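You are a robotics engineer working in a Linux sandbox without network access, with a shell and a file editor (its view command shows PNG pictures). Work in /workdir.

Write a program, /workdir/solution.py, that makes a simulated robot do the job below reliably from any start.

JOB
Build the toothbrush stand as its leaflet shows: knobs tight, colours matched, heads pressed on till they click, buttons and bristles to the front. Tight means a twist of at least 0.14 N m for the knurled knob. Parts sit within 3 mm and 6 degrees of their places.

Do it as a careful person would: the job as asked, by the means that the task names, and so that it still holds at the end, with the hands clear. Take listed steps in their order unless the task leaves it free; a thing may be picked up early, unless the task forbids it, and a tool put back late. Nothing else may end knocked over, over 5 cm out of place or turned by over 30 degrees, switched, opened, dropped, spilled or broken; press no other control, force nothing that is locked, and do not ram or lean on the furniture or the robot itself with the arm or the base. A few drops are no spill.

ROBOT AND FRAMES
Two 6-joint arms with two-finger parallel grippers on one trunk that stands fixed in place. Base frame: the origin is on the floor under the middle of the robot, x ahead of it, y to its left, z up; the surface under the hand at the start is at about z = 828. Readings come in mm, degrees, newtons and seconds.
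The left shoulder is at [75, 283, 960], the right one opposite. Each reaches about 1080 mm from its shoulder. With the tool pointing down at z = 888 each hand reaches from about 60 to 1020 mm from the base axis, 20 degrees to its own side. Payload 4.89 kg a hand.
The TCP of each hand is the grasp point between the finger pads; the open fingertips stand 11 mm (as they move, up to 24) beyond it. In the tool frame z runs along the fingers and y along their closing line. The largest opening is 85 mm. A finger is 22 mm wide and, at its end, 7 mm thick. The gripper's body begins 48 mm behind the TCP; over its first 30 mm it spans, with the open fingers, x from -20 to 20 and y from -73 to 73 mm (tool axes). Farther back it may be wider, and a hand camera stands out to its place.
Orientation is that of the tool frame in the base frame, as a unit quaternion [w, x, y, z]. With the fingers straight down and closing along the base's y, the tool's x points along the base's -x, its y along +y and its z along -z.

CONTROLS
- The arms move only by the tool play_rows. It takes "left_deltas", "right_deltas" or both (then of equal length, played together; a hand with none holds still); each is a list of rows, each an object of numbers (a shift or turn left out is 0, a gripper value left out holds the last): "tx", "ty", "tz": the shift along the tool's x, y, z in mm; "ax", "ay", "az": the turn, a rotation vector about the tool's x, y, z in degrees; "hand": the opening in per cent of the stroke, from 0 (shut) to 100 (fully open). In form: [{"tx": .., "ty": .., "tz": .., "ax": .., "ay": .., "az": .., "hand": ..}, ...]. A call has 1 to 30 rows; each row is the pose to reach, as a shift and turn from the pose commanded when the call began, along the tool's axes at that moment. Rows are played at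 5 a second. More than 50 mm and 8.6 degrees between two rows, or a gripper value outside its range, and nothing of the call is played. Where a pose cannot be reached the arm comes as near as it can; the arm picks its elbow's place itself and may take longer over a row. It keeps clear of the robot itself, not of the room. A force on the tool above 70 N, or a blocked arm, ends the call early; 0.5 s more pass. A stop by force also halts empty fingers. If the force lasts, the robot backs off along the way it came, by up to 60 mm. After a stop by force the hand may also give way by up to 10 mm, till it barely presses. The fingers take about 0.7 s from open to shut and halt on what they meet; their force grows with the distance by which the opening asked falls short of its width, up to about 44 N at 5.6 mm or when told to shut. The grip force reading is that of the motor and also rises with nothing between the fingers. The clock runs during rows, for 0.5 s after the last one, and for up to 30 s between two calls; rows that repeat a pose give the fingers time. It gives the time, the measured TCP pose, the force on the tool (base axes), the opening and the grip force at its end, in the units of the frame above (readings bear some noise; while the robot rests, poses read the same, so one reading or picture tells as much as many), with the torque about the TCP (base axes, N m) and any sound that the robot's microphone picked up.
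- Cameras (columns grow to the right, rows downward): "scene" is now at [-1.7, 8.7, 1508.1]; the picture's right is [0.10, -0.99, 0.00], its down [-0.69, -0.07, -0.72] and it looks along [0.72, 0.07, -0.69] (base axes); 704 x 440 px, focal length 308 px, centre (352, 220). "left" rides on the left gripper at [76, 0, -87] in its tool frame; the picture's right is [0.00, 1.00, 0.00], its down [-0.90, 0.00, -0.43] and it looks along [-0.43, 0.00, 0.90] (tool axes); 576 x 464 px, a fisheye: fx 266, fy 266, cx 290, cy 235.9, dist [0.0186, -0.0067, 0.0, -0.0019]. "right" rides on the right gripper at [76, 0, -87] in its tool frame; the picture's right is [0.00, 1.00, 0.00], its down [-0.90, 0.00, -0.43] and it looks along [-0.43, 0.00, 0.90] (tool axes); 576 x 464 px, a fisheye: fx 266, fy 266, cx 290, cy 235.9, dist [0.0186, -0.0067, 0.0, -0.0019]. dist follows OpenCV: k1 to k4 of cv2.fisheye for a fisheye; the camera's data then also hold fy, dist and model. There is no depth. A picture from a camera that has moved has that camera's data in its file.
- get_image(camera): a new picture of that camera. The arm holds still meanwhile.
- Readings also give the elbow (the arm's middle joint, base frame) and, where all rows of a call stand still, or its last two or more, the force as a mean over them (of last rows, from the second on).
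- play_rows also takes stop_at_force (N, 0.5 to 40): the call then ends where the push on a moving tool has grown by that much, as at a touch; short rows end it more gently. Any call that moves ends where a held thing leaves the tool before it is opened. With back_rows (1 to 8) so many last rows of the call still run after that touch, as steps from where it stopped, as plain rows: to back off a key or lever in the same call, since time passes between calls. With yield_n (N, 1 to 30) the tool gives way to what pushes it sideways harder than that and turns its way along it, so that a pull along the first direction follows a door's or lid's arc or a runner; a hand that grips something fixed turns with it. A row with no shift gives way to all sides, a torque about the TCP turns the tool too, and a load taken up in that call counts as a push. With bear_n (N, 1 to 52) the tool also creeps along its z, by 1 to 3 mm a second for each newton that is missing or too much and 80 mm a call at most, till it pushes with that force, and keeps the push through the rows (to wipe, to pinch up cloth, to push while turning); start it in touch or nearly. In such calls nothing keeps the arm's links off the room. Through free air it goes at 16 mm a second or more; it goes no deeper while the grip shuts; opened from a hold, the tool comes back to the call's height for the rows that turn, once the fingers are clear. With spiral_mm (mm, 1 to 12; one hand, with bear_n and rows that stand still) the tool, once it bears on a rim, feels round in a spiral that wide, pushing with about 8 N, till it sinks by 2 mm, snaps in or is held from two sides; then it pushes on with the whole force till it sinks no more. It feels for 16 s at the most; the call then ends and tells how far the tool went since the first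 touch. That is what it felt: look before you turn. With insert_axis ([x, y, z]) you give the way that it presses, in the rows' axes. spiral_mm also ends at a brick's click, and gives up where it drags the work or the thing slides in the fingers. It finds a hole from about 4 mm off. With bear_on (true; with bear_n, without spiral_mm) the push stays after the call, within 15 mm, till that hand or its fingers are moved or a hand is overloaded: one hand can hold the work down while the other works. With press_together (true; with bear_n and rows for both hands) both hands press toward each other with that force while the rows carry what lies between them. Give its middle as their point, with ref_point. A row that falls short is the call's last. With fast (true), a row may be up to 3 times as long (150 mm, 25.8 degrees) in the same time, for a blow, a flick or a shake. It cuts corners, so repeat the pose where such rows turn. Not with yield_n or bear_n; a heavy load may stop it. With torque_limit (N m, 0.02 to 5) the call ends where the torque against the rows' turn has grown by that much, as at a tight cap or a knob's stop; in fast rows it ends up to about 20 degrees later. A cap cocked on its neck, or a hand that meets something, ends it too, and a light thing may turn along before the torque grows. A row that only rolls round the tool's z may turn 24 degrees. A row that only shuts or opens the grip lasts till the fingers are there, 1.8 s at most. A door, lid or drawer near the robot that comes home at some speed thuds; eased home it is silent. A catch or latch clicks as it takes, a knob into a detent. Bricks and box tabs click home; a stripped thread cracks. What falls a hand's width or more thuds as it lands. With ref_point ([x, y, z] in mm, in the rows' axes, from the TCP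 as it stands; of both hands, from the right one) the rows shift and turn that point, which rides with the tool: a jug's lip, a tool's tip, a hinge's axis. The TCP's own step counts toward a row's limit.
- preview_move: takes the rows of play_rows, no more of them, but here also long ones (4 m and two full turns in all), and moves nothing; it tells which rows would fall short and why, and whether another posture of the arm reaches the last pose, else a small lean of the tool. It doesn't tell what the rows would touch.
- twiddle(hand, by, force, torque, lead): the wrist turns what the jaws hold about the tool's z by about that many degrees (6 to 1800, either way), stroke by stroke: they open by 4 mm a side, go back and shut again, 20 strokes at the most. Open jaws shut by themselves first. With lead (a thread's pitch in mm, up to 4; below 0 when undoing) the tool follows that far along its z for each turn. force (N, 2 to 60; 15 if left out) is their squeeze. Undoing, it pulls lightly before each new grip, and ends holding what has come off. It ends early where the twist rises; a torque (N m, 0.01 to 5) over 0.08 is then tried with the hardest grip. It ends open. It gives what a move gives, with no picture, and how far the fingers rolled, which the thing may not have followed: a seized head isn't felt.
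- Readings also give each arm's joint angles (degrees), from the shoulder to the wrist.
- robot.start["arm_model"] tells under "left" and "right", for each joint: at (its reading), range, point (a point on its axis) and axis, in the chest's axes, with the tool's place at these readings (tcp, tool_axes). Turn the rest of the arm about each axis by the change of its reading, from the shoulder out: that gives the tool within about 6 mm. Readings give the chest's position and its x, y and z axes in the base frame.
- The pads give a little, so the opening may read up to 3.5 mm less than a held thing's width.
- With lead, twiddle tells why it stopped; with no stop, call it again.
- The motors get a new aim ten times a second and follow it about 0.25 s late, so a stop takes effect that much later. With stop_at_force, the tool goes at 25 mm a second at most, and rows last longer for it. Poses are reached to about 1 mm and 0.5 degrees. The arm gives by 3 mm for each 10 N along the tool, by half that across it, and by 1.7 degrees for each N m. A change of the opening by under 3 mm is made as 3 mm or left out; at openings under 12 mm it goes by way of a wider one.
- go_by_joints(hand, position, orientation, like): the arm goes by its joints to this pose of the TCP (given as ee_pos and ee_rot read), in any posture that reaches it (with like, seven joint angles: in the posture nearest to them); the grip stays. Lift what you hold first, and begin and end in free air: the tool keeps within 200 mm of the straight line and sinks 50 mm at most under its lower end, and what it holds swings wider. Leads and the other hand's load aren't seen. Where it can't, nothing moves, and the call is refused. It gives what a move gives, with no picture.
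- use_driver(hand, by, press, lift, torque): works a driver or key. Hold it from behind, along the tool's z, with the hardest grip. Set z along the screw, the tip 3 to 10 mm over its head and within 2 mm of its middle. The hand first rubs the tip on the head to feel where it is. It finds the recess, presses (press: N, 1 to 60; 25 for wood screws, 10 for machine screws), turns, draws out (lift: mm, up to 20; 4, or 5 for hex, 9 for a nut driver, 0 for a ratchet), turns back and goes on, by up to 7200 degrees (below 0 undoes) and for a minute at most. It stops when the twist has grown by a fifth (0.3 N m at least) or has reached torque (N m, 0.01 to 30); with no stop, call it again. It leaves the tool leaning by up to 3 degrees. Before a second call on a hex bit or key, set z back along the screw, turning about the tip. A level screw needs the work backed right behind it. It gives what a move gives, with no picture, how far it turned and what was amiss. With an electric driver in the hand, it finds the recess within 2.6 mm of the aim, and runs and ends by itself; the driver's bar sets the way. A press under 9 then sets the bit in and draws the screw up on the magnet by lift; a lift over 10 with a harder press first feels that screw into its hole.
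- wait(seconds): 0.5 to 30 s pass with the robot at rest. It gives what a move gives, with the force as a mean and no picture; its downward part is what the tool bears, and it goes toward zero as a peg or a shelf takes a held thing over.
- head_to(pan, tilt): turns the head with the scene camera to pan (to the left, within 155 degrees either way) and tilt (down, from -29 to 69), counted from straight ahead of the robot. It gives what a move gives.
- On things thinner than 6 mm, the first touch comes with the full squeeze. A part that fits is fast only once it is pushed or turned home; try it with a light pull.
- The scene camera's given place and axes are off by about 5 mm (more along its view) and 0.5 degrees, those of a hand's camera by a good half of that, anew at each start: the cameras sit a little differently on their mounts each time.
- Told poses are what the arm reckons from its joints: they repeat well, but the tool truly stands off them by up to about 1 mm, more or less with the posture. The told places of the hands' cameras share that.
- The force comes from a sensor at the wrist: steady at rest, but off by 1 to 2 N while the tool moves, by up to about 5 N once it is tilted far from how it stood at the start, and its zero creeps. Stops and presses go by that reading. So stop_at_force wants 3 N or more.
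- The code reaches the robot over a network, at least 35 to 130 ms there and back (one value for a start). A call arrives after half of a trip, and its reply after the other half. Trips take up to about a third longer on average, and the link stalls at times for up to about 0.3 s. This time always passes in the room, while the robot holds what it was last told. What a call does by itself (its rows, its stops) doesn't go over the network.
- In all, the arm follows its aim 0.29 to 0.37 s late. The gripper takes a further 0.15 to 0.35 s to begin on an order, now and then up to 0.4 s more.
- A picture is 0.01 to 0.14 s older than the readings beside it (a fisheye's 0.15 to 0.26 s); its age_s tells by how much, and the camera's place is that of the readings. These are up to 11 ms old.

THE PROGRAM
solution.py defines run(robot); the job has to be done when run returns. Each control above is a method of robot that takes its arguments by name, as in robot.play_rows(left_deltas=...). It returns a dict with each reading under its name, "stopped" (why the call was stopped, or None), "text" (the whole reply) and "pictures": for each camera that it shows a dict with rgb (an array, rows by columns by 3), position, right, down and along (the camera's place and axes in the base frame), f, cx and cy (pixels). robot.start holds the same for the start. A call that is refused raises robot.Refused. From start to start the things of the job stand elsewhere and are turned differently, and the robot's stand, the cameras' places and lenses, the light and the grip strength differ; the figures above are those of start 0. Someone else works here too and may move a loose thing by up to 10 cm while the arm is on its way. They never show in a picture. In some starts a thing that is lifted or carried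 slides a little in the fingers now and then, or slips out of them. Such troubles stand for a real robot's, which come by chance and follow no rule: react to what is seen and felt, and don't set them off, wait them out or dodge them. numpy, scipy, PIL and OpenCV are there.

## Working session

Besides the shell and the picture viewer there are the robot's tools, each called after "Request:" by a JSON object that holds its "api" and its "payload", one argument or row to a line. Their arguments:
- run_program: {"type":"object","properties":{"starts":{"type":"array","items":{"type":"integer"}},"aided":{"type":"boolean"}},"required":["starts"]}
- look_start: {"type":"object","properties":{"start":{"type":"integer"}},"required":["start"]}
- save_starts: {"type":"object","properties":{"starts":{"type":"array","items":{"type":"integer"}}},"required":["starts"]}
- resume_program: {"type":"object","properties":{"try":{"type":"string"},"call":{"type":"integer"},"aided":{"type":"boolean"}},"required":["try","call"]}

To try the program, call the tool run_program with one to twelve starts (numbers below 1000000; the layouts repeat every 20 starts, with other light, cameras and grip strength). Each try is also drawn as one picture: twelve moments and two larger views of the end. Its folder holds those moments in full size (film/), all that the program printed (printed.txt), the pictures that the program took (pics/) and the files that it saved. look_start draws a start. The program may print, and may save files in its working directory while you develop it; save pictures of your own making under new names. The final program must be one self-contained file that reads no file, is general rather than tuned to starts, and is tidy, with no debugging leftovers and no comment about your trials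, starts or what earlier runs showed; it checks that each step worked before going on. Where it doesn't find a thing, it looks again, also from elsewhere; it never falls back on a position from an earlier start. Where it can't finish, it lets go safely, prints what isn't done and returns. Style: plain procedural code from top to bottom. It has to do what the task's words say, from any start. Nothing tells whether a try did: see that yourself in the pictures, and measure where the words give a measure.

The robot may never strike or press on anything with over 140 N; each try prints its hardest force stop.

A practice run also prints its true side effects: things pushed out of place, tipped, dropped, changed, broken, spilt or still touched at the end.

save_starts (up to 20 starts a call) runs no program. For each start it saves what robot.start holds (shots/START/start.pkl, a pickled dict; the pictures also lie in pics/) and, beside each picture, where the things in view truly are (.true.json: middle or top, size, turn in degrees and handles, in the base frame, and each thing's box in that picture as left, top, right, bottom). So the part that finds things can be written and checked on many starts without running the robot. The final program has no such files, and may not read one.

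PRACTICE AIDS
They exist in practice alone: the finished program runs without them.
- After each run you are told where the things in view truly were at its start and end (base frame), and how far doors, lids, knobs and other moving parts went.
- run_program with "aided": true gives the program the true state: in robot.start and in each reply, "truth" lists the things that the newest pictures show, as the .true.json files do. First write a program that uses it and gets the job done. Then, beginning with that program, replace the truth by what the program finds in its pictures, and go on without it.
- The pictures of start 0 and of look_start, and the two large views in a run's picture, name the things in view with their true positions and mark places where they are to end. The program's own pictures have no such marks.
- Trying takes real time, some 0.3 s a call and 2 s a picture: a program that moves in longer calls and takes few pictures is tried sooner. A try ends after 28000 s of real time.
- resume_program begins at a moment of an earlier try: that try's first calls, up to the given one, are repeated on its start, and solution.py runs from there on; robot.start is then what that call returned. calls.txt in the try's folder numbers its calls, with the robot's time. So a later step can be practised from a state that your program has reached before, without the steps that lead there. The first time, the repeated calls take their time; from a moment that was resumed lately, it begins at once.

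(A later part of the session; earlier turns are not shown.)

```bash
cd /workdir && cat src/e_world.py src/f_find.py
```

```text
# ---------------------------------------------------------------- what stands where
# A part is a dict: kind, colour, at (the middle of its foot), axes (x along the stand's row, z its
# own axis) and, as the job goes on: along (its place on the base), held (by which hand), grip,
# lost, fallen, placed (on its seat) and done (home and fast).

def parts_of(kind, **having):
    return [part for part in state["parts"]
            if part["kind"] == kind and all(part.get(key, False) == value for key, value in having.items())]


def part_blocks(part):
    radius, height = SIZE[part["kind"]]
    at, axes = part["at"], part["axes"]
    if part["kind"] == "plate":
        return [block(at + axes[:, 2] * height / 2, (120, radius, height / 2), axes=axes)]
    if part["kind"] == "handle":
        return [post(at, radius, 116, axes), post(at, 11, 130, axes), post(at, 2.5, height, axes)]
    if part["kind"] == "head":
        return [post(at, radius, height, axes), block(at + axes @ (0, -6, 61), (7, 5, 7), axes=axes)]
    return [post(at, radius, height, axes)]


def load_shape(part):
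    """Balls that cover a held part, in the tool frame."""
    radius, height = SIZE[part["kind"]]
    if part["kind"] == "plate":
        points, radius = [(x, y, 4) for x in range(-115, 116, 10) for y in (-19, 0, 19)], 5.0
    else:
        points = [(0, 0, z) for z in np.linspace(0.7 * radius, height - radius, int(height / radius) + 1)]
    offset, axes = part["grip"]
    return np.c_[offset + np.array(points) @ axes.T, np.full(len(points), radius)]


def base_block():
    return block(on_base(36, -BASE_THICK / 2), (162, 45, BASE_THICK / 2), state["base"]["yaw"])


def floor_under(points):
    """The height of the counter, tray floor or base under the points."""
    flat = np.reshape(points, (-1, 3)) * (1, 1, 0) + UP * (state["table"] + 1)
    floor = np.full(len(flat), state["table"])
    supports = [(block(tray["at"], TRAY_HALF + (50,), tray["yaw"]), TRAY_FLOOR) for tray in state["trays"].values()]
    for support, height in supports + [(base_block(), BASE_THICK)]:
        floor[distances(flat, support[None])[0] < 0] = state["table"] + height
    return floor.reshape(np.shape(points)[:-1])


BEHIND_TRAY = {"left": ((-65, 265), (235, 100, 215)), "right": ((110, 190), (190, 50, 90))}


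def obstacles(without=()):
    """What the hands keep clear of: all that is known, and the room behind and beside the trays."""
    table = state["table"]
    blocks = [block((900, 0, table - 200), (520, 1500, 200))]
    if "base" in state:
        blocks += [base_block(), post(on_base(RING), 32, 5)] + [post(on_base(along), 3, ROD_HEIGHT) for along in RODS]
        blocks += [post(on_base(along), 3, 9) for along in DISCS] + state["holders"]
    for part in state["parts"]:
        if "at" in part and not part.get("held") and not any(part is other for other in without):
            blocks += part_blocks(part)
    for hand, tray in state["trays"].items():
        axes = yaw_axes(tray["yaw"])
        for centre, half in (((-128, 0), (2, 100, TRAY_RIM)), ((128, 0), (2, 100, TRAY_RIM)),
                             ((0, -98), (130, 2, TRAY_RIM)), ((0, 98), (130, 2, TRAY_RIM)),
                             ((0, 0), TRAY_HALF + (TRAY_FLOOR,)), ((0, 330), (320, 100, 215)), BEHIND_TRAY[hand]):
            blocks.append(block(tray["at"] + axes[:, :2] @ centre, half, axes=axes))
        if "room" in tray:  # the leaflet leans back beside this tray
            leaning = axes @ Rotation.from_euler("x", 90 - LEAFLET_LEAN, degrees=True).as_matrix()
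            middle = tray["at"] + axes @ (-200 - tray["room"], -130, 0) + leaning @ (0, 148, -90)
            blocks.append(block(middle, (200, 148, 90), axes=leaning))
    return np.array(blocks)


def park(hand):
    travel(hand, make_pose((380, 400 if hand == "left" else -400, state["table"] + 320), 0))


def use(hand):
    """Gets the other hand out of the way."""
    if state["working"] != hand:
        park("right" if hand == "left" else "left")
        state["working"] = hand


def viewpoint(hand, point, distance, yaw, tilt=0.0):
    """A free pose within reach whose tool points at the point from about that far away."""
    pose = make_pose(point, yaw, tilt)
    pose[:3] -= distance * tool_axes(pose)[:, 2]
    blocks = obstacles()
    balls = np.r_[gripper_shape(STROKE), carried(hand)]
    for height in range(0, 260, 15):
        tried = within_reach(hand, raised(pose, height), 25)
        if clearance(hand, tried, balls, blocks)[1] > 22:
            break
    return tried


def look_around(hand, point, looks):
    """Views of a point; each look is a yaw (inwards for either hand), a tilt and a distance."""
    use(hand)
    views = []
    for yaw, tilt, distance in looks:
        pose = viewpoint(hand, point, distance, yaw if hand == "left" else -yaw, tilt)
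        if arm_shape(hand, pose)[0] > 0:
            travel(hand, pose, None if len(carried(hand)) else STROKE)
            views.append(look(hand))
    if not views:
        raise Trouble("the %s hand cannot look there" % hand)
    return views


# ---------------------------------------------------------------- finding the parts

def blend(views, grid, name):
    """How well the named colour fits at the grid's points, averaged over the views that see them."""
    total, seen = 0.03, 0.1
    for view in views:
        free = sample(view, grid, "free")
        total, seen = total + sample(view, grid, name) * free, seen + free
    return smooth(total / seen, 1)


def floor_grid(centre, spread, cell):
    grid = level_grid(centre, spread, spread, cell)
    grid[..., 2] = floor_under(grid)
    return grid


def peaks(grid, score, apart, least):
    """The best few places on a grid, some way apart."""
    score, found = score.copy(), []
    while len(found) < 4 and score.max() > least:
        found.append((grid.reshape(-1, 3)[score.argmax()].copy(), score.max()))
        score[np.linalg.norm((grid - found[-1][0])[..., :2], axis=2) < apart] = -1
    return found


def spot_tray(views, near, colour):
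    """A tray of the given colour."""
    grid = level_grid(np.r_[near[:2], state["table"] + TRAY_RIM - 4], 270, 300, 3.0)
    inside = blend(views, grid, colour)
    outside = 1 - inside
    rim = [(sign * TRAY_HALF[0], across, sign, 0) for sign in (-1, 1) for across in (-80, -50, -20, 10, 30)]
    rim += [(along, -TRAY_HALF[1], 0, -1) for along in range(-105, 106, 30)]
    probes = [(layer, along + out * x, across + out * y)
              for along, across, x, y in rim for layer, out in ((inside, -7), (outside, 6))]
    at, yaw, score = match(grid, probes, range(-120, -59, 2))
    return {"at": np.r_[at[:2], state["table"]], "yaw": yaw} if score > 0.7 else None


def room_beside(views, tray):
    """How far from the tray's middle the bare counter reaches on the leaflet's side."""
    grid = level_grid(np.array([-200.0, 0, 0]), 54, 70, 2.0)[::-1]
    bare = blend(views, tray["at"] + grid @ yaw_axes(tray["yaw"]).T, "wood").mean(1)
    return -grid[np.argmax(np.r_[bare[:-1] < 0.7, True]), 0, 0] - 8


def spot_plate(views, near, spread):
    """Where the plate may be if it lies level, its foot as high as the given point."""
    grid = level_grid(near + UP * SIZE["plate"][1], spread + 130, spread + 130, 2.5)
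    wood = blend(views, grid, "bamboo")
    other = 1 - wood
    probes = [(wood, along, across) for along in (-115, -92, -45, 0, 45, 92, 115) for across in (-19, 19)]
    probes += [(other, along, across) for along in (-92, -30, 30, 92) for across in (-31, 31)]
    probes += [(other, along, across) for along in (-127, 127) + DISCS for across in (-4, 4)]
    at, yaw, score = match(grid, probes, range(-180, 0, 3))
    return [(at - UP * SIZE["plate"][1], yaw_axes(yaw))] if score > 0.6 else []


def body_likeness(views, part, feet, axis):
    """How well a handle, head or beaker with its foot at each of the points fits the views."""
    profile = np.array(PROFILE[part["kind"]])
    colour = part.get("colour", "teal")
    heights = {"handle": (35, 55, 108, 122), "head": (4, 14, 26), "beaker": (8, 42, 78)}[part["kind"]]
    total, seen = 0.0, 0.3
    for view in views:
        for height in heights:
            centres = feet + height * axis
            aside = unit(np.cross(axis, centres - view["place"]))
            inner, outer = 0.5 * np.interp(height, *profile.T) * aside, (SIZE[part["kind"]][0] + 5) * aside
            fit = sum(sample(view, centres + side * inner, colour) - 0.7 * sample(view, centres + side * outer, colour)
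                      for side in (-1, 1)) / 2
            free = sample(view, centres, "free")
            total, seen = total + fit * free, seen + free
    return smooth(total / seen, 1)


def top_likeness(views, kind, feet):
    """How well the bright top of a spacer, knob or beaker with its foot at each of the points fits the views."""
    cell = feet[1, 0, 0] - feet[0, 0, 0]
    inner, outer = {"spacer": (3.9, 7.8), "knob": (-1, 9.7), "beaker": (23.5, 28.0)}[kind]
    radii = np.linalg.norm(level_grid(np.zeros(3), round(outer + 3), round(outer + 3), cell), axis=2)
    pattern = (np.clip(outer - radii + 0.5, 0, 1) * np.clip(radii - inner + 0.5, 0, 1)).astype(np.float32)
    pattern -= pattern.mean()
    tops, total, seen = feet + UP * SIZE[kind][1], 0.01, 0.04
    for view in views:
        free, rgb = sample(view, tops, "free"), sample(view, tops)
        bright = rgb[..., 1] * sample(view, tops, "teal") if kind == "beaker" else rgb.min(2)
        total, seen = total + np.sqrt(np.clip(bright, 0, 0.75)) * free, seen + free
    picture = np.pad((total / seen).astype(np.float32), len(pattern) // 2, mode="edge")
    contrast = cv2.matchTemplate(picture, pattern, cv2.TM_CCORR) / (pattern ** 2).sum()
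    return cv2.matchTemplate(picture, pattern, cv2.TM_CCOEFF_NORMED) * np.clip(contrast / 0.12, 0, 1)


def ruled_out(part, at, axes):
    """Whether the part, put there, would be inside another or where the fingers have found nothing."""
    others = [block for other in state["parts"] if other is not part and "at" in other and not other.get("held")
              for block in part_blocks(other)]
    points = at + np.outer((0.25, 0.5, 0.75), axes[:, 2]) * SIZE[part["kind"]][1]
    return ((bool(others) and distances(points, np.array(others)).min() < 1)
            or any(np.linalg.norm(points[1] - miss) < 8 for miss in part.get("missed", ())[1:]))


def find_upright(views, part, near, spread):
    """Looks for the part standing near a point; notes where it is and returns whether it was found."""
    kind = part["kind"]
    if kind == "plate":
        guesses = spot_plate(views, near, spread)
        play = (8, 8, 15, 8, 8, 5) if part.get("fallen") and len(views) > 1 else (8, 8, 5, 0.3, 0.3, 5)
    else:
        slim = kind in ("handle", "head")
        feet = floor_grid(near, spread + SIZE[kind][0] + 4, 2.0 if slim else 1.0)
        likeness = body_likeness(views, part, feet, UP) if slim else top_likeness(views, kind, feet)
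        axes = yaw_axes(yaw_of(part) if "axes" in part else -90.0)
        guesses = [(foot, axes) for foot, _ in peaks(feet, likeness, SIZE[kind][0] + 5, 0.25 if kind in PROFILE else 0.4)]
        play = (8, 8, 0, 0, 0, 0)
    for at, axes in guesses:
        if not ruled_out(part, at, axes):
            trial = dict(part, axes=axes)
            at, axes, share, _ = fit_outline(views, outline_of(trial), at, axes, play,
                                             (8, 4, 2) if kind in PROFILE or kind == "plate" else (3, 1.5))
            if share > 0.4:
                part.update(at=at, axes=axes)
                return True
    return False


def streak_likeness(layers, kind, direction):
    """How well the streaky shine of a spacer or knob that lies that way fits each view's layers at each point."""
    length, half = SIZE[kind][1], {"spacer": 5.0, "knob": 7.5}[kind]
    offsets = level_grid(np.zeros(3), length // 2 + 14, length // 2 + 14, 1.0) @ yaw_axes(direction)
    along, across = np.abs(offsets[..., 0]), np.abs(offsets[..., 1])
    zones = [(along < length / 2 - 1) & (across < half) & (side * offsets[..., 1] >= 0) & (end * offsets[..., 0] >= 0)
             for side in (-1, 1) for end in (-1, 1)]
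    zones.append((np.abs(along - length / 2 - 9) < 4) & (across < half))
    zones.append((along < length / 2) & (np.abs(across - half - 9) < 2))
    c, s, _ = heading(direction)
    total, seen = 0.0, 0.3
    for slope_x, slope_y, grey, free in layers:
        crosswise, lengthwise = np.minimum(np.abs([slope_y * c - slope_x * s, slope_x * c + slope_y * s]) / 0.12, 1)
        total, seen = total + (crosswise - 1.5 * lengthwise) * grey * free, seen + free
    means = [cv2.filter2D((total / seen).astype(np.float32), -1, (zone / zone.sum()).astype(np.float32)) for zone in zones]
    return np.min(means[:4], 0) - np.maximum(np.max(means[4:], 0), 0)


def spot_lying(views, part, near, spread):
    """Where the part may lie on its side: its middle and the way its axis points."""
    kind = part["kind"]
    radius, length = SIZE[kind]
    grid = floor_grid(near, spread + length / 2, 2.0 if kind in PROFILE else 1.0) + UP * radius
    if kind not in PROFILE:
        layers = []
        for view in views:
            slopes = np.gradient(smooth(np.sqrt(np.clip(sample(view, grid).mean(2), 0, 1)), 0.6))
            layers.append((*slopes, sample(view, grid, "grey"), sample(view, grid, "free")))
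        directions = np.arange(0, 180, 6 if kind == "spacer" else 10)
        scores = np.array([streak_likeness(layers, kind, direction) for direction in directions])
        ways = directions[scores.argmax(0)].ravel()
        return [(at, ways[np.linalg.norm(grid - at, axis=2).argmin()], score)
                for at, score in peaks(grid, scores.max(0), length, 0.13)]
    heights, radii = np.array(PROFILE[kind]).T
    inside = blend(views, grid, part.get("colour", "teal"))
    outside = 1 - inside
    probes = [(outside, height - length / 2, across) for height in (-7, heights[-1] + 12) for across in (-3, 0, 3)]
    for height in np.linspace(4, heights[-1] - 4, 7):
        for side in (-1, 1):
            radius = np.interp(height, heights, radii)
            probes += [(inside, height - length / 2, side * 0.5 * radius), (outside, height - length / 2, side * (radius + 5))]
    found = []
    for _ in range(3):
        at, direction, score = match(grid, probes, range(0, 360, 6))
        if score < 0.68:
            break
        found.append((at, direction, score))
        inside[np.linalg.norm((grid - at)[..., :2], axis=2) < length / 2] = 0
    return found


def find_lying(views, part, near, spread):
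    """Looks for the part lying near a point; notes where it is and returns whether it was found."""
    kind = part["kind"]
    length = SIZE[kind][1]
    for middle, direction, _ in spot_lying(views, part, near, spread):
        axes = lying_axes(direction)
        fits = [(middle - axes[:, 2] * length / 2, axes, 1.0, 0)]
        if kind in PROFILE:
            other_end = fits[0][0] + axes[:, 2] * (PROFILE[kind][-1][0] + 2), lying_axes(direction + 180)
            fits = [fit_outline(views, outline_of(dict(part, axes=axes)), *guess, (8, 8, 6, 10, 10, 10), (8, 5, 3, 1.5))
                    for guess in (fits[0][:2], other_end)]
        at, axes, share, _ = max(fits, key=lambda fit: fit[3])
        if share > 0.45 and not ruled_out(part, at, axes):
            part.update(at=at, axes=axes)
            return True
    return False


def find_anyhow(views, part, near, spread):
    """Looks for the part near a point, however it may have come to rest."""
    if part["kind"] == "plate":
        return any(find_upright(views, part, np.r_[near[:2], state["table"] + height], spread) for height in (12, 88))
    return find_upright(views, part, near, spread) or find_lying(views, part, near, spread)


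def end_darkness(views, part, height):
    """How dark the middle of one end of a part looks, from 0 to 1; middling if no view shows that end."""
    outward = part["axes"][:, 2] * (1 if height else -1)
    centre = part["at"] + height * part["axes"][:, 2]
    points = circle(centre, 0.15 * SIZE[part["kind"]][0], 8, part["axes"])[0][None]
    around = circle(centre, 0.65 * SIZE[part["kind"]][0], 16, part["axes"])[0][None]
    if part["kind"] == "beaker":
        around = circle(middle_of(part), SIZE["beaker"][0], 16, part["axes"])[0][None]
    shares = [sample(view, points).mean() / (np.median(sample(view, around).mean(2)) + 0.02) for view in views
              if unit(view["place"] - centre) @ outward > 0.3 and sample(view, points, "free").min() > 0.5]
    return 1 - min(np.median(shares), 1) if shares else 0.3


def facing(views, part):
    """The yaw of an upright handle or head, told by its button's label or its bristles if they are seen."""
    handle = part["kind"] == "handle"
    ways = np.array([heading(angle) for angle in range(0, 360, 2)])
    heights = np.array([70, 75, 80, 97] if handle else [60, 61.5, 63])
    grid = part["at"] + heights[:, None, None] * UP + ways * (13.2 if handle else 10.0)
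    total, seen = 0.0, 0.2
    for view in views:
        weight = sample(view, grid, "free") * np.clip(4 * (unit(view["place"] - grid) * ways).sum(2) - 0.6, 0, 1)
        mark = sample(view, grid, "grey") * (1 - sample(view, grid, part["colour"])) if handle else sample(view, grid, "bristle")
        total, seen = total + (mark * weight).sum(0), seen + weight.sum(0)
    share = total / seen
    score = np.mean([np.roll(share, step) for step in range(-9, 10)], 0) - np.mean(
        [np.roll(share, side * step) for step in range(14, 24) for side in (-1, 1)], 0)
    if score.max() < 0.15:
        return yaw_of(part)
    steps = score.argmax() + np.arange(-15, 16)
    weights = np.maximum(share[steps % 180] - 0.25 * score.max(), 0)
    return wrap(2 * (weights @ steps) / weights.sum() + 90)
```

```bash
cd /workdir && cat src/g_survey.py src/h_plan.py
```

```text
# ---------------------------------------------------------------- surveying

CALIBRATION_LOOKS = ((0, 0, 170), (0, -28, 140), (70, 0, 115), (100, 22, 120),
                     (0, 12, 115), (-70, 25, 120), (-120, 0, 115), (-40, -15, 125))
TRAY_LOOKS = {"left": ((0, 0, 150), (70, 0, 150), (-20, -20, 170)),
              "right": ((0, -20, 190), (40, -30, 170), (-40, -30, 170))}
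SEARCH_LOOKS = ((0, -15, 200), (65, 0, 180), (-50, -20, 180))
SEAT_LOOKS = ((40, -20, 120), (-40, -20, 120))
CLOSE_LOOKS = ((135, -25, 120), (45, -25, 120), (0, 10, 110), (-45, -25, 120), (-135, -25, 120))


def find_base():
    """Finds the base roughly, with the head's camera or else with a hand's."""
    base = spot_base(make_view(state["robot"].start["pictures"]["scene"]))
    for hand, sideways in (("right", 0), ("left", 0), ("right", -200), ("left", 200)):
        if base is None:
            base = spot_base(look_around(hand, (720, sideways, state["table"]), ((0, 0, 330),))[0])
    if base is None:
        raise Trouble("the base was not found")
    state["base"] = base


def calibrate(hand):
    """Looks at the discs from many sides to find the camera's true place on the hand."""
    for _ in range(3):
        views = look_around(hand, on_base(0), CALIBRATION_LOOKS[:1])
        state["base"] = spot_base(views[0]) or state["base"]
        if fit_mount(hand, views + look_around(hand, on_base(0), CALIBRATION_LOOKS[1:])):
            return
    raise Trouble("the base could not be measured")


def survey_tray(hand, colour, parts):
    """Finds the tray on the hand's side of the base, and the parts in it."""
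    side, views, tray = 1 if hand == "left" else -1, [], None
    for aside, ahead in ((280, 0), (340, -90), (220, 90)):
        if tray is None:
            point = on_base(36) + (ahead, side * aside, 0)
            views += look_around(hand, point, ((0, -10, 270),))
            tray = spot_tray(views, point, colour)
    if tray is None:
        raise Trouble("the %s tray was not found" % hand)
    state["trays"][hand] = tray
    if hand == "left":
        tray["room"] = room_beside(views, tray)
    views = look_around(hand, tray["at"] + UP * (10 if hand == "left" else 60), TRAY_LOOKS[hand])
    for part in parts:
        near = tray["at"] + UP * (TRAY_RIM if part["kind"] == "plate" else 0)
        part["last seen"] = near
        part["lost"] = not find_upright(views, part, near, 140)
        if part["kind"] in HOLDERS and not part["lost"]:
            state["holders"].append(post(part["at"], *HOLDERS[part["kind"]]))


def face_by_row(parts):
    """Handles and heads that stand in a row in their tray face across that row."""
    standing = [part for part in parts if "at" in part]
    tray = yaw_axes(state["trays"]["right"]["yaw"])
    slopes = []
    for first, second in itertools.combinations(standing, 2):
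        along, across, _ = (first["at"] - second["at"]) @ tray
        if first["kind"] == second["kind"] and abs(across) < 0.1 * abs(along):
            slopes.append(np.degrees(np.arctan(across / along)))
    for part in standing:
        part["axes"] = tray @ yaw_axes(np.median(slopes) if slopes else 0.0)


def survey():
    """Calibrates both hands' cameras on the base and finds the trays and all the parts."""
    brushes = parts_of("handle") + parts_of("head")
    others = [part for kind in ("plate", "beaker", "spacer", "knob") for part in parts_of(kind)]
    find_base()
    calibrate("right")
    survey_tray("right", "grey", brushes)
    face_by_row(brushes)
    calibrate("left")
    survey_tray("left", "black", others)
    for part in state["parts"]:
        if part["lost"]:
            search(part)


def nearer_hand(point):
    spare = {hand: arm_shape(hand, make_pose(np.r_[point[:2], state["table"] + 200], 0))[0] for hand in state["mount"]}
    return state["working"] if spare[state["working"]] > 60 else max(spare, key=spare.get)


def examine(part):
    """Looks at a roughly found part from all round: just where it is, which end is which, where it faces."""
    kind, middle = part["kind"], middle_of(part)
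    views = look_around(nearer_hand(middle), middle, CLOSE_LOOKS)
    if not find_anyhow(views, part, middle, 25):
        return False
    if kind == "knob" or (kind == "beaker" and not upright(part)):
        foot, top = (end_darkness(views, part, height) for height in (0, SIZE[kind][1]))
        if (top > foot) == (kind == "knob"):
            turn_over(part)
    moved = part.get("fallen") or np.linalg.norm(part["at"] - part["last seen"]) > 4
    if kind in ("handle", "head") and upright(part) and moved:
        part["axes"] = yaw_axes(facing(views, part))
    return True


def search(part):
    """Looks for a part where it was last seen, then all over the work area; returns whether it was found."""
    last = part["last seen"] = part.pop("at", part["last seen"])
    sweep = [on_base(36) + (ahead, aside, 0) for ahead in (-140, 90) for aside in (-460, -230, 0, 230, 420)]
    for point in [last] + sorted(sweep, key=lambda point: np.linalg.norm(point - last)):
        point = np.r_[point[:2], state["table"] + 40]
        try:
            if find_anyhow(look_around(nearer_hand(point), point, SEARCH_LOOKS), part, point, 150) and examine(part):
                part.update(lost=False, fallen=not upright(part))
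                return True
        except Trouble as trouble:
            print("Looking elsewhere:", trouble)
        part.pop("at", None)
    return False


def follow_stand(views, guesses=()):
    """Measures the stand anew, from where it was and from any guesses; returns whether the views showed it."""
    base = state["base"]
    before = base["at"], yaw_axes(base["yaw"])
    fits = [fit_outline(views, stand_outline, *guess, (8, 8, 0, 0, 0, 3), (6, 3, 1.5)) for guess in (before, *guesses)]
    at, axes, _, count = max(fits, key=lambda fit: fit[3])
    if count < 45:
        return False
    base["at"], base["yaw"] = at, bearing(axes[:, 0])
    for part in state["parts"]:
        if part.get("placed"):
            part["at"] = at + axes @ before[1].T @ (part["at"] - before[0])
            part["axes"] = axes @ before[1].T @ part["axes"]
    return True


def locate_stand(hand):
    """Looks for the stand from farther off, in case it has been moved; returns the views taken."""
    views, level = [], UP * SEAT["plate"][0]
    for yaw in (0, 50, -50):
        views += look_around(hand, on_base(36) + level + (30, 0, 0), ((yaw, -20, 170),))
        if parts_of("plate", placed=True):
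            ends = heading(state["base"]["yaw"])
            guesses = [(at - level, yaw_axes(bearing(axes[:, 0] * (axes[:, 0] @ ends))))
                       for at, axes in spot_plate(views, on_base(0) + level, 110)]
        else:
            guesses = [(base["at"], yaw_axes(base["yaw"])) for base in [spot_base(views[-1])] if base]
        if follow_stand(views, guesses):
            break
    return views


# ---------------------------------------------------------------- choosing a grip
# A grip is the foot and the axes of a part in the tool frame. A target is the point where the
# foot is to end, how far above it the way down begins, the yaws allowed (None: any) and the
# part's lean (0: it stands, 90 either way: it lies).

def wide(part):
    """The opening with which the fingers pass the part."""
    return GRASP[part["kind"]][2] + (14 if part["kind"] in ("handle", "head") else 18)


def grasps(part):
    """The poses from which the part could be taken, each with how awkward it is."""
    kind, at, axes = part["kind"], part["at"], part["axes"]
    height, depth, width = GRASP[kind]
    radius, length = SIZE[kind]
    lying = abs(axes[2, 2]) < 0.7
    if kind == "plate":
        options = [((along, 0, height), abs(along) / 40, bearing(way * axes[:, 0]),
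                    tilt - np.degrees(np.arcsin(way * axes[2, 0])))
                   for along in (0, -45, 45, -70, 70) for way in (-1, 1) for tilt in (0, -10, 10)]
    elif upright(part):
        options = [((0, 0, height), 0, yaw_of(part) + turn, tilt) for tilt in (0, -10, 10, -20, 20, -30, 30, -38)
                   for turn in ((90, 270) if kind == "head" else range(0, 360, 15))]
    elif lying:
        options = [((0, 0, height), number, bearing(way * axes[:, 2]), tilt) for way in (-1, 1)
                   for number, height in enumerate(FALLEN_GRASPS[kind]) for tilt in range(-35, 56, 10)]
    else:
        options = [((0, 0, length - height), 0, yaw, tilt) for yaw in range(0, 360, 30) for tilt in (-35, 55)]
    beyond = fingertip(width) - depth if kind == "plate" or upright(part) else 2.0
    floor = floor_under(middle_of(part))
    for offset, cost, yaw, tilt in options:
        point = at + axes @ offset
        corner = beyond * np.cos(np.radians(tilt)) + 11 * abs(np.sin(np.radians(tilt)))
        point[2] = corner + max(floor + 2.5, point[2] - (3 + 0.45 * radius if lying else corner))
        for yaw in wrap(yaw) + np.array([-360, 0, 360]):
            if abs(yaw) < 200:
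                pose = make_pose(point, yaw, tilt)
                pose[:3] -= (fingertip(width) - beyond) * tool_axes(pose)[:, 2]
                yield pose, cost + (not lying) * abs(tilt) / 15 + (yaw / 100) ** 2


def grip_at(part, place, axes):
    return axes.T @ (part["at"] - place), axes.T @ part["axes"]


def pose_for(grip, foot, yaw, lean=0.0):
    """The pose with that yaw in which the gripped part stands upright, or leans, with its foot at the point."""
    offset, axes = grip
    pose = make_pose(foot, yaw, wrap(np.degrees(np.arctan2(axes[0, 2], -axes[2, 2])) + lean))
    pose[:3] -= tool_axes(pose) @ offset
    return pose


def tool_yaws(grip, yaws):
    """The tool's yaws that give the gripped part one of the yaws allowed."""
    if yaws is None:
        return np.arange(-180.0, 181.0, 15.0)
    own = bearing(tool_axes(pose_for(grip, np.zeros(3), 0)) @ grip[1][:, 0])
    options = np.add.outer(wrap(np.array(yaws) - own), (-360, 0, 360)).ravel()
    return options[np.abs(options) < 200]


def rating(hand, pose, rise, balls, blocks):
    """What it costs in reach, room and tilt to come down on a pose; infinite if it can't be done."""
    spare = min(arm_shape(hand, pose)[0], arm_shape(hand, raised(pose, rise))[0])
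    if abs(pose[4]) > 70 or spare < 2 or clearance(hand, pose, balls, blocks)[1] < 1.5:
        return np.inf
    gap = min(clearance(hand, raised(pose, height), balls, blocks)[1] for height in (12, 40))
    return np.inf if gap < 3 else max(0, 25 - spare) / 15 + max(0, 14 - gap) / 3 + (pose[4] / 42) ** 2


def clear_height(part, pose):
    """How far above a grasp the fingertips are clear of the part's top."""
    radius, height = SIZE[part["kind"]]
    top = middle_of(part)[2] + max(height / 2 * abs(part["axes"][2, 2]), radius)
    return max(30.0, top + 42 - pose[2])


def best_placing(hand, part, grip, targets, blocks, start_yaw, limit=np.inf):
    """The cheapest way to bring a gripped part to one of the targets: cost, target, tool yaw."""
    best = (limit, None, None)
    for number, (foot, rise, yaws, lean) in enumerate(targets):
        balls = gripper_shape(wide(part))
        if lean:
            balls = np.r_[balls, load_shape(dict(part, grip=grip))]
        options = [(0.15 * number + (yaw / 100) ** 2 + abs(yaw - start_yaw) / 200, yaw) for yaw in tool_yaws(grip, yaws)]
        for cost, yaw in sorted(options):
            if cost < best[0]:
                cost += rating(hand, pose_for(grip, foot, yaw, lean), rise + 12, balls, blocks)
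                best = min(best, (cost, targets[number], yaw), key=lambda option: option[0])
    return best


def choose_grip(part, targets):
    """The best hand, grasp pose, target and yaw at the target; None if there is no way."""
    blocks = obstacles([part])
    options = [(cost + 0.8 * (hand != state["working"]), hand, pose)
               for pose, cost in grasps(part) for hand in state["mount"]]
    best, plan, hopeless = np.inf, None, set()
    for cost, hand, pose in sorted(options, key=lambda option: option[0]):
        if cost >= best:
            break
        if (hand, pose[4]) in hopeless:
            continue
        cost += rating(hand, pose, clear_height(part, pose), gripper_shape(wide(part)), blocks)
        if cost < best:
            grip = grip_at(part, pose[:3], tool_axes(pose))
            more, target, yaw = best_placing(hand, part, grip, targets, blocks, pose[3], best - cost)
            if target is not None:
                best, plan = cost + more, (hand, pose, target, yaw)
            elif plan is None and part["kind"] in ("spacer", "knob", "beaker") and upright(part):
                hopeless.add((hand, pose[4]))
    return plan


def seat_target(part):
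    """The part's place on the stand."""
    kind, yaw = part["kind"], state["base"]["yaw"]
    height, entry = SEAT[kind]
    yaws = {"plate": (yaw, yaw + 180), "handle": (yaw,), "head": (yaw,)}.get(kind)
    return on_base(part["along"], height), entry, yaws, 0


def resting_targets(part, lying=False):
    """Free places on the counter in front of the base, where either hand can take a part up again."""
    left, right = (state["trays"][hand]["at"] for hand in ("left", "right"))
    blocks = obstacles([part])[1:]
    spots = np.array([left + share * (right - left) + (ahead, 0, 0)
                      for share in np.arange(0.25, 0.76, 0.05) for ahead in (-110, -85, -60, -30, 0, 30)])
    room = distances(spots + UP * 10, blocks).min(0) - SIZE[part["kind"]][0]
    merit = np.minimum(room, 50) - 0.1 * np.abs(spots[:, 1])
    spots = [spots[number] for number in np.argsort(-merit)[:6] if room[number] > 15]
    if lying:
        return [(spot + UP * (SIZE[part["kind"]][0] + 4), 15.0, None, lean) for spot in spots for lean in (-90, 90)]
    return [(spot, 15.0, None, 0) for spot in spots]
```

```bash
cd /workdir && cat src/i_handle.py src/j_main.py
```

```text
# ---------------------------------------------------------------- taking and placing

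NUDGES = [np.zeros(3)] * 2 + [radius * heading(angle + first) for radius, first in ((1.6, 0), (3.0, 30))
                              for angle in (0, 180, 60, -120, -60, 120)]
GRIP_PLAY = {  # how far a part may well sit off in the fingers: ahead, aside, up, and turned about those
    "spacer": (0.7, 0.7, 3, 0, 0, 0), "knob": (0.7, 0.7, 3, 0, 0, 0), "plate": (4, 3, 2, 0.5, 4, 2),
    "handle": (1.5, 1.5, 3, 0.5, 1.5, 0), "head": (1, 1.5, 2, 0.5, 0.5, 0), "beaker": (3, 1.5, 2, 0.5, 2, 0),
}
SEAT_PLAY = {  # the same on the stand
    "spacer": (0.7, 0.7, 3, 0, 0, 0), "knob": (0.5, 0.5, 4, 0, 0, 0), "plate": (4, 4, 4, 2, 2, 2),
    "handle": (0.4, 0.4, 4, 1, 1, 0), "head": (1.5, 1.5, 3, 0.3, 0.3, 0), "beaker": (1.5, 1.5, 3, 0.3, 0.3, 0),
}
SEATED_WITHIN = {"spacer": 12.0, "plate": 5.0, "handle": 5.0, "knob": 2.8, "head": 3.0, "beaker": 2.5}


def holds(hand, part):
    return -3.6 < opening_of(hand) - GRASP[part["kind"]][2] < 4


def in_hand(part):
    """Notes and returns where the held part's foot now is."""
    place, axes = measured(part["held"])
    part["at"], part["axes"] = place + axes @ part["grip"][0], axes @ part["grip"][1]
    return part["at"]


def look_again(hand, part):
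    """Looks at a part from just above, and at the beaker if it is near; returns how far they have moved."""
    views, before = [look(hand)], part["at"]
    if not find_upright(views, part, before, 25):
        raise Trouble("the %s is not where it was" % name_of(part))
    moved = np.linalg.norm(part["at"] - before)
    for beaker in parts_of("beaker", placed=False, lost=False):
        before = beaker["at"]
        if beaker is not part and np.linalg.norm(before - part["at"]) < 220 and find_upright(views, beaker, before, 105):
            moved = max(moved, np.linalg.norm(beaker["at"] - before))
    return moved


def take(hand, part, pose, fresh):
    """Grips the part, after one more look unless it was just seen. Returns False if things have moved."""
    use(hand)
    height, before = clear_height(part, pose), part["at"]
    travel(hand, raised(pose, height), wide(part))
    if not fresh and look_again(hand, part) > 6:
        return False
    pose = pose + np.r_[part["at"] - before, 0, 0]
    glide(hand, [raised(pose, height - 14), pose], step=14, stop_at_force=10)
    set_opening(hand, 0)
    if not holds(hand, part):
        part.setdefault("missed", []).append(middle_of(part))
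        raise Trouble("the fingers missed the %s" % name_of(part))
    offset, axes = grip_at(part, *measured(hand))
    squared = Rotation.align_vectors([axes[:, 2] * (1, 0, 1)], [axes[:, 2]])[0].as_matrix()
    part.update(held=hand, grip=(offset * (1, 0, 1), squared @ axes))  # the pads centre and square it
    return True


def lift(hand, height):
    glide(hand, [within_reach(hand, raised(pose_of(hand), height), 0)], step=15 if len(carried(hand)) else 25)


def measure_grip(view, part):
    """Measures how the part sits in the fingers, if the view shows it."""
    hand = part["held"]
    in_hand(part)
    at, axes, share, _ = fit_outline([view], outline_of(part), part["at"], part["axes"], GRIP_PLAY[part["kind"]],
                                     (5, 2.5, 1.5), yaw_axes(pose_of(hand)[3]))
    if share > 0.25:
        part.update(at=at, axes=axes)
        part["grip"] = grip_at(part, *measured(hand))


def poise(part, foot, yaw, yaws):
    """Brings the held part upright, its foot to the point, turned to whichever yaw allowed is nearest."""
    hand, plate = part["held"], part["kind"] == "plate"
    if yaws is not None:
        yaw = min(tool_yaws(part["grip"], yaws), key=lambda option: abs(option - yaw), default=yaw)
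    glide(hand, [pose_for(part["grip"], foot, yaw)], step=20)
    for _ in range(3):
        miss, twist = foot - in_hand(part), plate * (yaw - pose_of(hand)[3])
        if np.hypot(miss[0], miss[1]) + 1.85 * abs(twist) < (0.85 if plate else 0.65):
            break
        if plate:
            glide(hand, [pose_of(hand) + np.r_[miss, twist, 0]])
        else:
            shift(hand, miss)


def feel_down(part, level, force):
    """Lowers the held part till it touches; returns how far above the level its foot then is."""
    hand = part["held"]
    shift(hand, UP * (level - in_hand(part)[2]), stop_at_force=force)
    if not holds(hand, part):
        raise Trouble("the %s slipped out" % name_of(part))
    return in_hand(part)[2] - level


def hover(part, yaw):
    """Carries the held part to just above its place, finding the stand anew if need be; returns a view from there."""
    hand, kind = part["held"], part["kind"]
    for again in (False, True):
        if again:
            locate_stand(hand)
        foot, entry, _, _ = seat_target(part)
        pose = pose_for(part["grip"], foot + UP * (entry + 12), yaw)
        if kind == "plate":  # held beside the discs, so as not to hide them
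            pose[:3] -= 70 * heading(yaw + 90) * np.sign(heading(yaw + 90)[0])
        travel(hand, pose)
        view = look(hand)
        if follow_stand([view]) or kind == "beaker":  # the beaker hides most of the stand
            break
    return view


def aim(view, part):
    """Measures the held part in the view; returns where its foot is to go."""
    measure_grip(view, part)
    foot = seat_target(part)[0]
    if part["kind"] == "head":
        handle = parts_of("handle", colour=part["colour"])[0]
        at, axes, share, _ = fit_outline([view], outline_of(handle), seat_target(handle)[0], np.eye(3),
                                         (1.5, 1.5, 0, 0.7, 0.7, 0), (5, 2.5, 1.5))
        if share > 0.3:
            foot = at + axes[:, 2] * SEAT["head"][0]
    return foot


def insert(part, yaw):
    """Carries the held part to the stand and lowers it into its place, feeling for the way in."""
    hand, kind = part["held"], part["kind"]
    foot = aim(hover(part, yaw), part)
    _, entry, yaws, _ = seat_target(part)
    if kind == "plate":
        glide(hand, [pose_for(part["grip"], foot + UP * (entry + 12), yaw)])
    for attempt, nudge in enumerate(NUDGES):
        if attempt == 1 and kind != "plate":
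            view = look(hand)
            follow_stand([view])
            foot = aim(view, part)
        poise(part, foot + UP * (entry + 3) + yaw_axes(yaw) @ nudge, yaw, yaws)
        if kind == "plate" and not plate_starts(part, foot[2] + entry):
            short = entry
        else:
            short = feel_down(part, foot[2] - 3, 4) - 3
        if 2 < short < entry - 12:  # well in, but rubbing: give way sideways and push harder
            shift(hand, 0.3 * force_on(hand) * (1, 1, 0))
            short = feel_down(part, foot[2] - 3, 9) - 3
        if short < SEATED_WITHIN[kind]:
            return
        lift(hand, entry + 4 - short)
    raise Trouble("the %s does not go into its place" % name_of(part))


def plate_starts(part, level):
    """Lowers the plate a little way onto the rods; returns whether both have entered."""
    hand, lean = part["held"], part["grip"][1][:, 2]
    short = feel_down(part, level - 6, 3)
    measure_grip(look(hand), part)
    return short < 2.5 and np.degrees(np.linalg.norm(part["grip"][1][:, 2] - lean)) < 1.2


def let_go(part):
    """Opens the fingers and lifts them clear of the part."""
    hand = part["held"]
    in_hand(part)
    part["held"] = False
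    set_opening(hand, wide(part))
    lift(hand, clear_height(part, pose_of(hand)))


def set_down(part, target, yaw):
    """Stands or lays the held part on the counter."""
    foot, _, _, lean = target
    travel(part["held"], pose_for(part["grip"], foot + UP * 22, yaw, lean))
    feel_down(part, foot[2] - 14, 4)
    let_go(part)
    part["at"][2] = foot[2]
    part["lost"] = bool(part.get("fallen"))
    if not lean:
        part["axes"] = yaw_axes(yaw_of(part))


def inspect(views, part):
    """Notes whether the views show the part on its seat (placed), and home and fast there (done)."""
    kind = part["kind"]
    travel_left = TRAVEL.get(kind, 0.0)
    home, square = seat_target(part)[0] - UP * travel_left, yaw_axes(state["base"]["yaw"])
    outline = outline_of(dict(part, axes=square))
    fits = [fit_outline(views, outline, home + UP * rise, square, SEAT_PLAY[kind], (6, 3, 1.5))
            for rise in {0.0, travel_left}]
    at, axes, share, _ = max(fits, key=lambda fit: fit[3])
    off, rise = np.linalg.norm((at - home)[:2]), at[2] - home[2]
    part["placed"] = bool(share > 0.3 and off < 4 and -4 < rise < travel_left + 4 and axes[2, 2] > 0.998)
    part["done"] = part["placed"] and rise < 4 and (kind != "knob" or part.get("tight", False))
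    if part["placed"]:
        part.update(at=np.r_[at[:2], home[2] if part["done"] else at[2]], axes=axes)


def press_head(part):
    """Presses the head, which rests on its shaft, down till it clicks."""
    if not part.get("held"):
        hand, pose, _, _ = plan_for(part, seat_target(part))
        take(hand, part, pose, True)
    hand = part["held"]
    for push in (TRAVEL["head"] + 8, 7, 6, 5, 5, 4, 4):
        shift(hand, -UP * push, step=6)
        if "snap" in state["reply"]["text"] or "click" in state["reply"]["text"] or force_on(hand)[2] > 50:
            break
    shift(hand, UP * 0.5 * max(force_on(hand)[2], 0), step=8)


def roll(hand, by, **options):
    count = int(np.ceil(abs(by) / 24))
    return play(hand, [make_row((0, 0, 0), (0, 0, by * k / count)) for k in range(1, count + 1)], **options)


def room_to_turn(knob):
    """The hand that can best turn the knob, the middle of the yaws open to it, and their span."""
    blocks, point = obstacles([knob]), on_base(knob["along"], SEAT["knob"][0] + 28)
    balls, sweeps = gripper_shape(32), {}
    for hand in state["mount"]:
        yaws = [yaw for yaw in range(-230, 231, 5)
                if min(np.subtract(clearance(hand, make_pose(point, yaw), balls, blocks), (3, 4))) > 0]
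        sweeps[hand] = max(np.split(yaws, np.flatnonzero(np.diff(yaws) > 5) + 1), key=len)
    hand = max(sweeps, key=lambda hand: len(sweeps[hand]) + 20 * (hand == state["working"] and len(sweeps[hand]) > 30))
    if len(sweeps[hand]) < 16:
        raise Trouble("there is no room to turn the knob")
    return hand, (sweeps[hand][0] + sweeps[hand][-1]) / 2, min(312.0, np.ptp(sweeps[hand]) - 10)


def tighten(knob):
    """Spins the knob down its rod with long, light strokes, then twists it tight."""
    hand, middle, sweep = room_to_turn(knob)
    if knob.get("held") == hand and abs(pose_of(hand)[4]) < 3:
        knob["held"] = False
        set_opening(hand, 32)
    else:
        if knob.get("held"):
            let_go(knob)
        use(hand)
        yaw = np.clip(0, middle - sweep / 2, middle + sweep / 2)
        travel(hand, within_reach(hand, make_pose(on_base(knob["along"], SEAT["knob"][0] + 63), yaw), 0), 32)
        follow_stand([look(hand)])
        pose = make_pose(on_base(knob["along"], SEAT["knob"][0] + 28), yaw)
        glide(hand, [raised(pose, 22), pose], step=12, stop_at_force=10)
    point, turned, stopped = on_base(knob["along"], SEAT["knob"][0] + 28), 0.0, None
    while turned + sweep < 5.3 * 360 and not stopped:
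        roll(hand, pose_of(hand)[3] - middle - sweep / 2)
        glide(hand, [make_pose(point - UP * turned / 360, middle + sweep / 2)])
        if set_opening(hand, 20) < 20.4:
            raise Trouble("the knob is not on its rod")
        stopped = roll(hand, sweep, torque_limit=0.1)["stopped"]
        turned += middle + sweep / 2 - pose_of(hand)[3]
        set_opening(hand, 32)
    roll(hand, pose_of(hand)[3] - middle)
    glide(hand, [make_pose(point - UP * turned / 360, middle)])
    for _ in range(3):
        knob["tight"] = "torque asked" in call("twiddle", hand=hand, by=900, lead=1.0, torque=0.2)["text"]
        if knob["tight"]:
            break
    lift(hand, 45)


def plan_for(part, seat):
    """How to take the part: straight to its seat if possible, else to a place from where that will be."""
    standing = upright(part) or part["kind"] == "plate"
    plan = choose_grip(part, [seat]) if standing else None
    plan = plan or choose_grip(part, resting_targets(part))
    if not plan and not standing:
        plan = choose_grip(part, resting_targets(part, lying=True))
    if not plan:
        raise Trouble("there is no way to take the %s" % name_of(part))
    return plan


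def advance(part, fresh):
    """Takes the part a step on: to a better place for a new grip, or to its seat, where it is made fast."""
    kind, seat = part["kind"], seat_target(part)
    if not part.get("placed"):
        hand, pose, target, yaw = plan_for(part, seat)
        if not take(hand, part, pose, fresh):
            return
        lift(hand, 35)
        if target is not seat:
            set_down(part, target, yaw)
            return
        insert(part, yaw)
        in_hand(part)
        part["placed"] = True
    if kind == "knob":
        tighten(part)
    if kind == "head":
        press_head(part)
    if part.get("held"):
        let_go(part)
    views = [look(state["working"])]
    if kind == "beaker":
        views += locate_stand(state["working"])
    inspect(views, part)
    if not part["done"]:
        raise Trouble("the %s is not seen to be home" % name_of(part))


def recover(part):
    """Frees the hand after a mishap, and finds out where the stand is and whether the part is on it."""
    hand, kind = state["working"], part["kind"]
    call("wait", seconds=1.0)
    seat, entry, _, _ = seat_target(part)
    if part.get("held"):
        in_hand(part)
    near_seat = "at" in part and np.linalg.norm((part["at"] - seat)[:2]) < 60
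    if part.get("held") and holds(hand, part) and not part.get("placed"):
        lift(hand, max(25, near_seat * (seat[2] + entry + 12 - part["at"][2])))
        targets = resting_targets(part) + resting_targets(part, lying=True)
        _, target, yaw = best_placing(hand, part, part["grip"], targets, obstacles(), pose_of(hand)[3])
        if target is not None:
            part["fallen"] = part.get("fallen") or bool(target[3])
            set_down(part, target, yaw)
            locate_stand(hand)
            return
        feel_down(part, state["table"], 4)
    part.update(fallen=bool(part.get("fallen") or part.get("held") or near_seat), held=False, lost=True)
    set_opening(hand, max(wide(part), opening_of(hand)))
    lift(hand, 60)
    if near_seat:
        views = locate_stand(hand)
        inspect(views + look_around(hand, seat + UP * SIZE[kind][1] / 2, SEAT_LOOKS), part)
        part["lost"] = not part["placed"]


def install(part, along):
    """Brings a part to its place on the stand and makes it fast; tries again after a mishap."""
    part["along"], mishap = along, False
    for _ in range(12):
        try:
            if mishap:
                recover(part)
            mishap, fresh = False, part["lost"]
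            if part.get("done") or (part["lost"] and not search(part)):
                return
            advance(part, fresh)
        except Trouble as trouble:
            print("Mishap:", trouble)
            mishap = True
    if mishap:
        recover(part)


# ---------------------------------------------------------------- the job

def begin(robot):
    state.clear()
    start, hands = robot.start, ("left", "right")
    parts = [{"kind": kind} for kind in ("spacer", "spacer", "plate", "knob", "knob")]
    parts += [{"kind": kind, "colour": colour} for kind in ("handle", "head") for colour in COLOURS]
    state.update(robot=robot, reply=start, parts=parts + [{"kind": "beaker"}], shapes={}, trays={}, holders=[],
                 table=828.0, working=None, mount={hand: np.zeros(6) for hand in hands},
                 shoulder={hand: np.add(start["chest position"], start["arm_model"][hand]["point"][0]) for hand in hands})


def build():
    """The leaflet's steps. What rests on a part that is missing is left out."""
    survey()
    rods = sorted(RODS, key=lambda along: -on_base(along)[1])
    for kind, order, places in (("spacer", 1, rods), ("plate", 0, [0.0]), ("knob", 0, rods)):
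        parts = sorted(parts_of(kind), key=lambda part: -part.get("at", part["last seen"])[order])
        for along, part in zip(places, parts):
            install(part, along)
            if not part.get("placed"):
                return
    discs = sorted(zip(DISCS, state["base"]["colours"]), key=lambda disc: -on_base(disc[0])[1])
    for along, colour in discs:
        install(parts_of("handle", colour=colour)[0], along)
    for along, colour in discs:
        if parts_of("handle", colour=colour, done=True):
            install(parts_of("head", colour=colour)[0], along)
    install(parts_of("beaker")[0], RING)


def withdraw():
    """Puts down what is still held and takes the hand out of the way."""
    for part in state["parts"]:
        if part.get("held"):
            shift(part["held"], UP * (state["table"] - in_hand(part)[2]), stop_at_force=4)
            let_go(part)
    park(state["working"])


def run(robot):
    begin(robot)
    for stage in (build, withdraw):
        try:
            stage()
        except Trouble as trouble:
            print("Stopped:", trouble)
    missing = [name_of(part) for part in state["parts"] if not part.get("done")]
    print("Not done: " + ", ".join(missing) if missing else "The stand is built.")
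```

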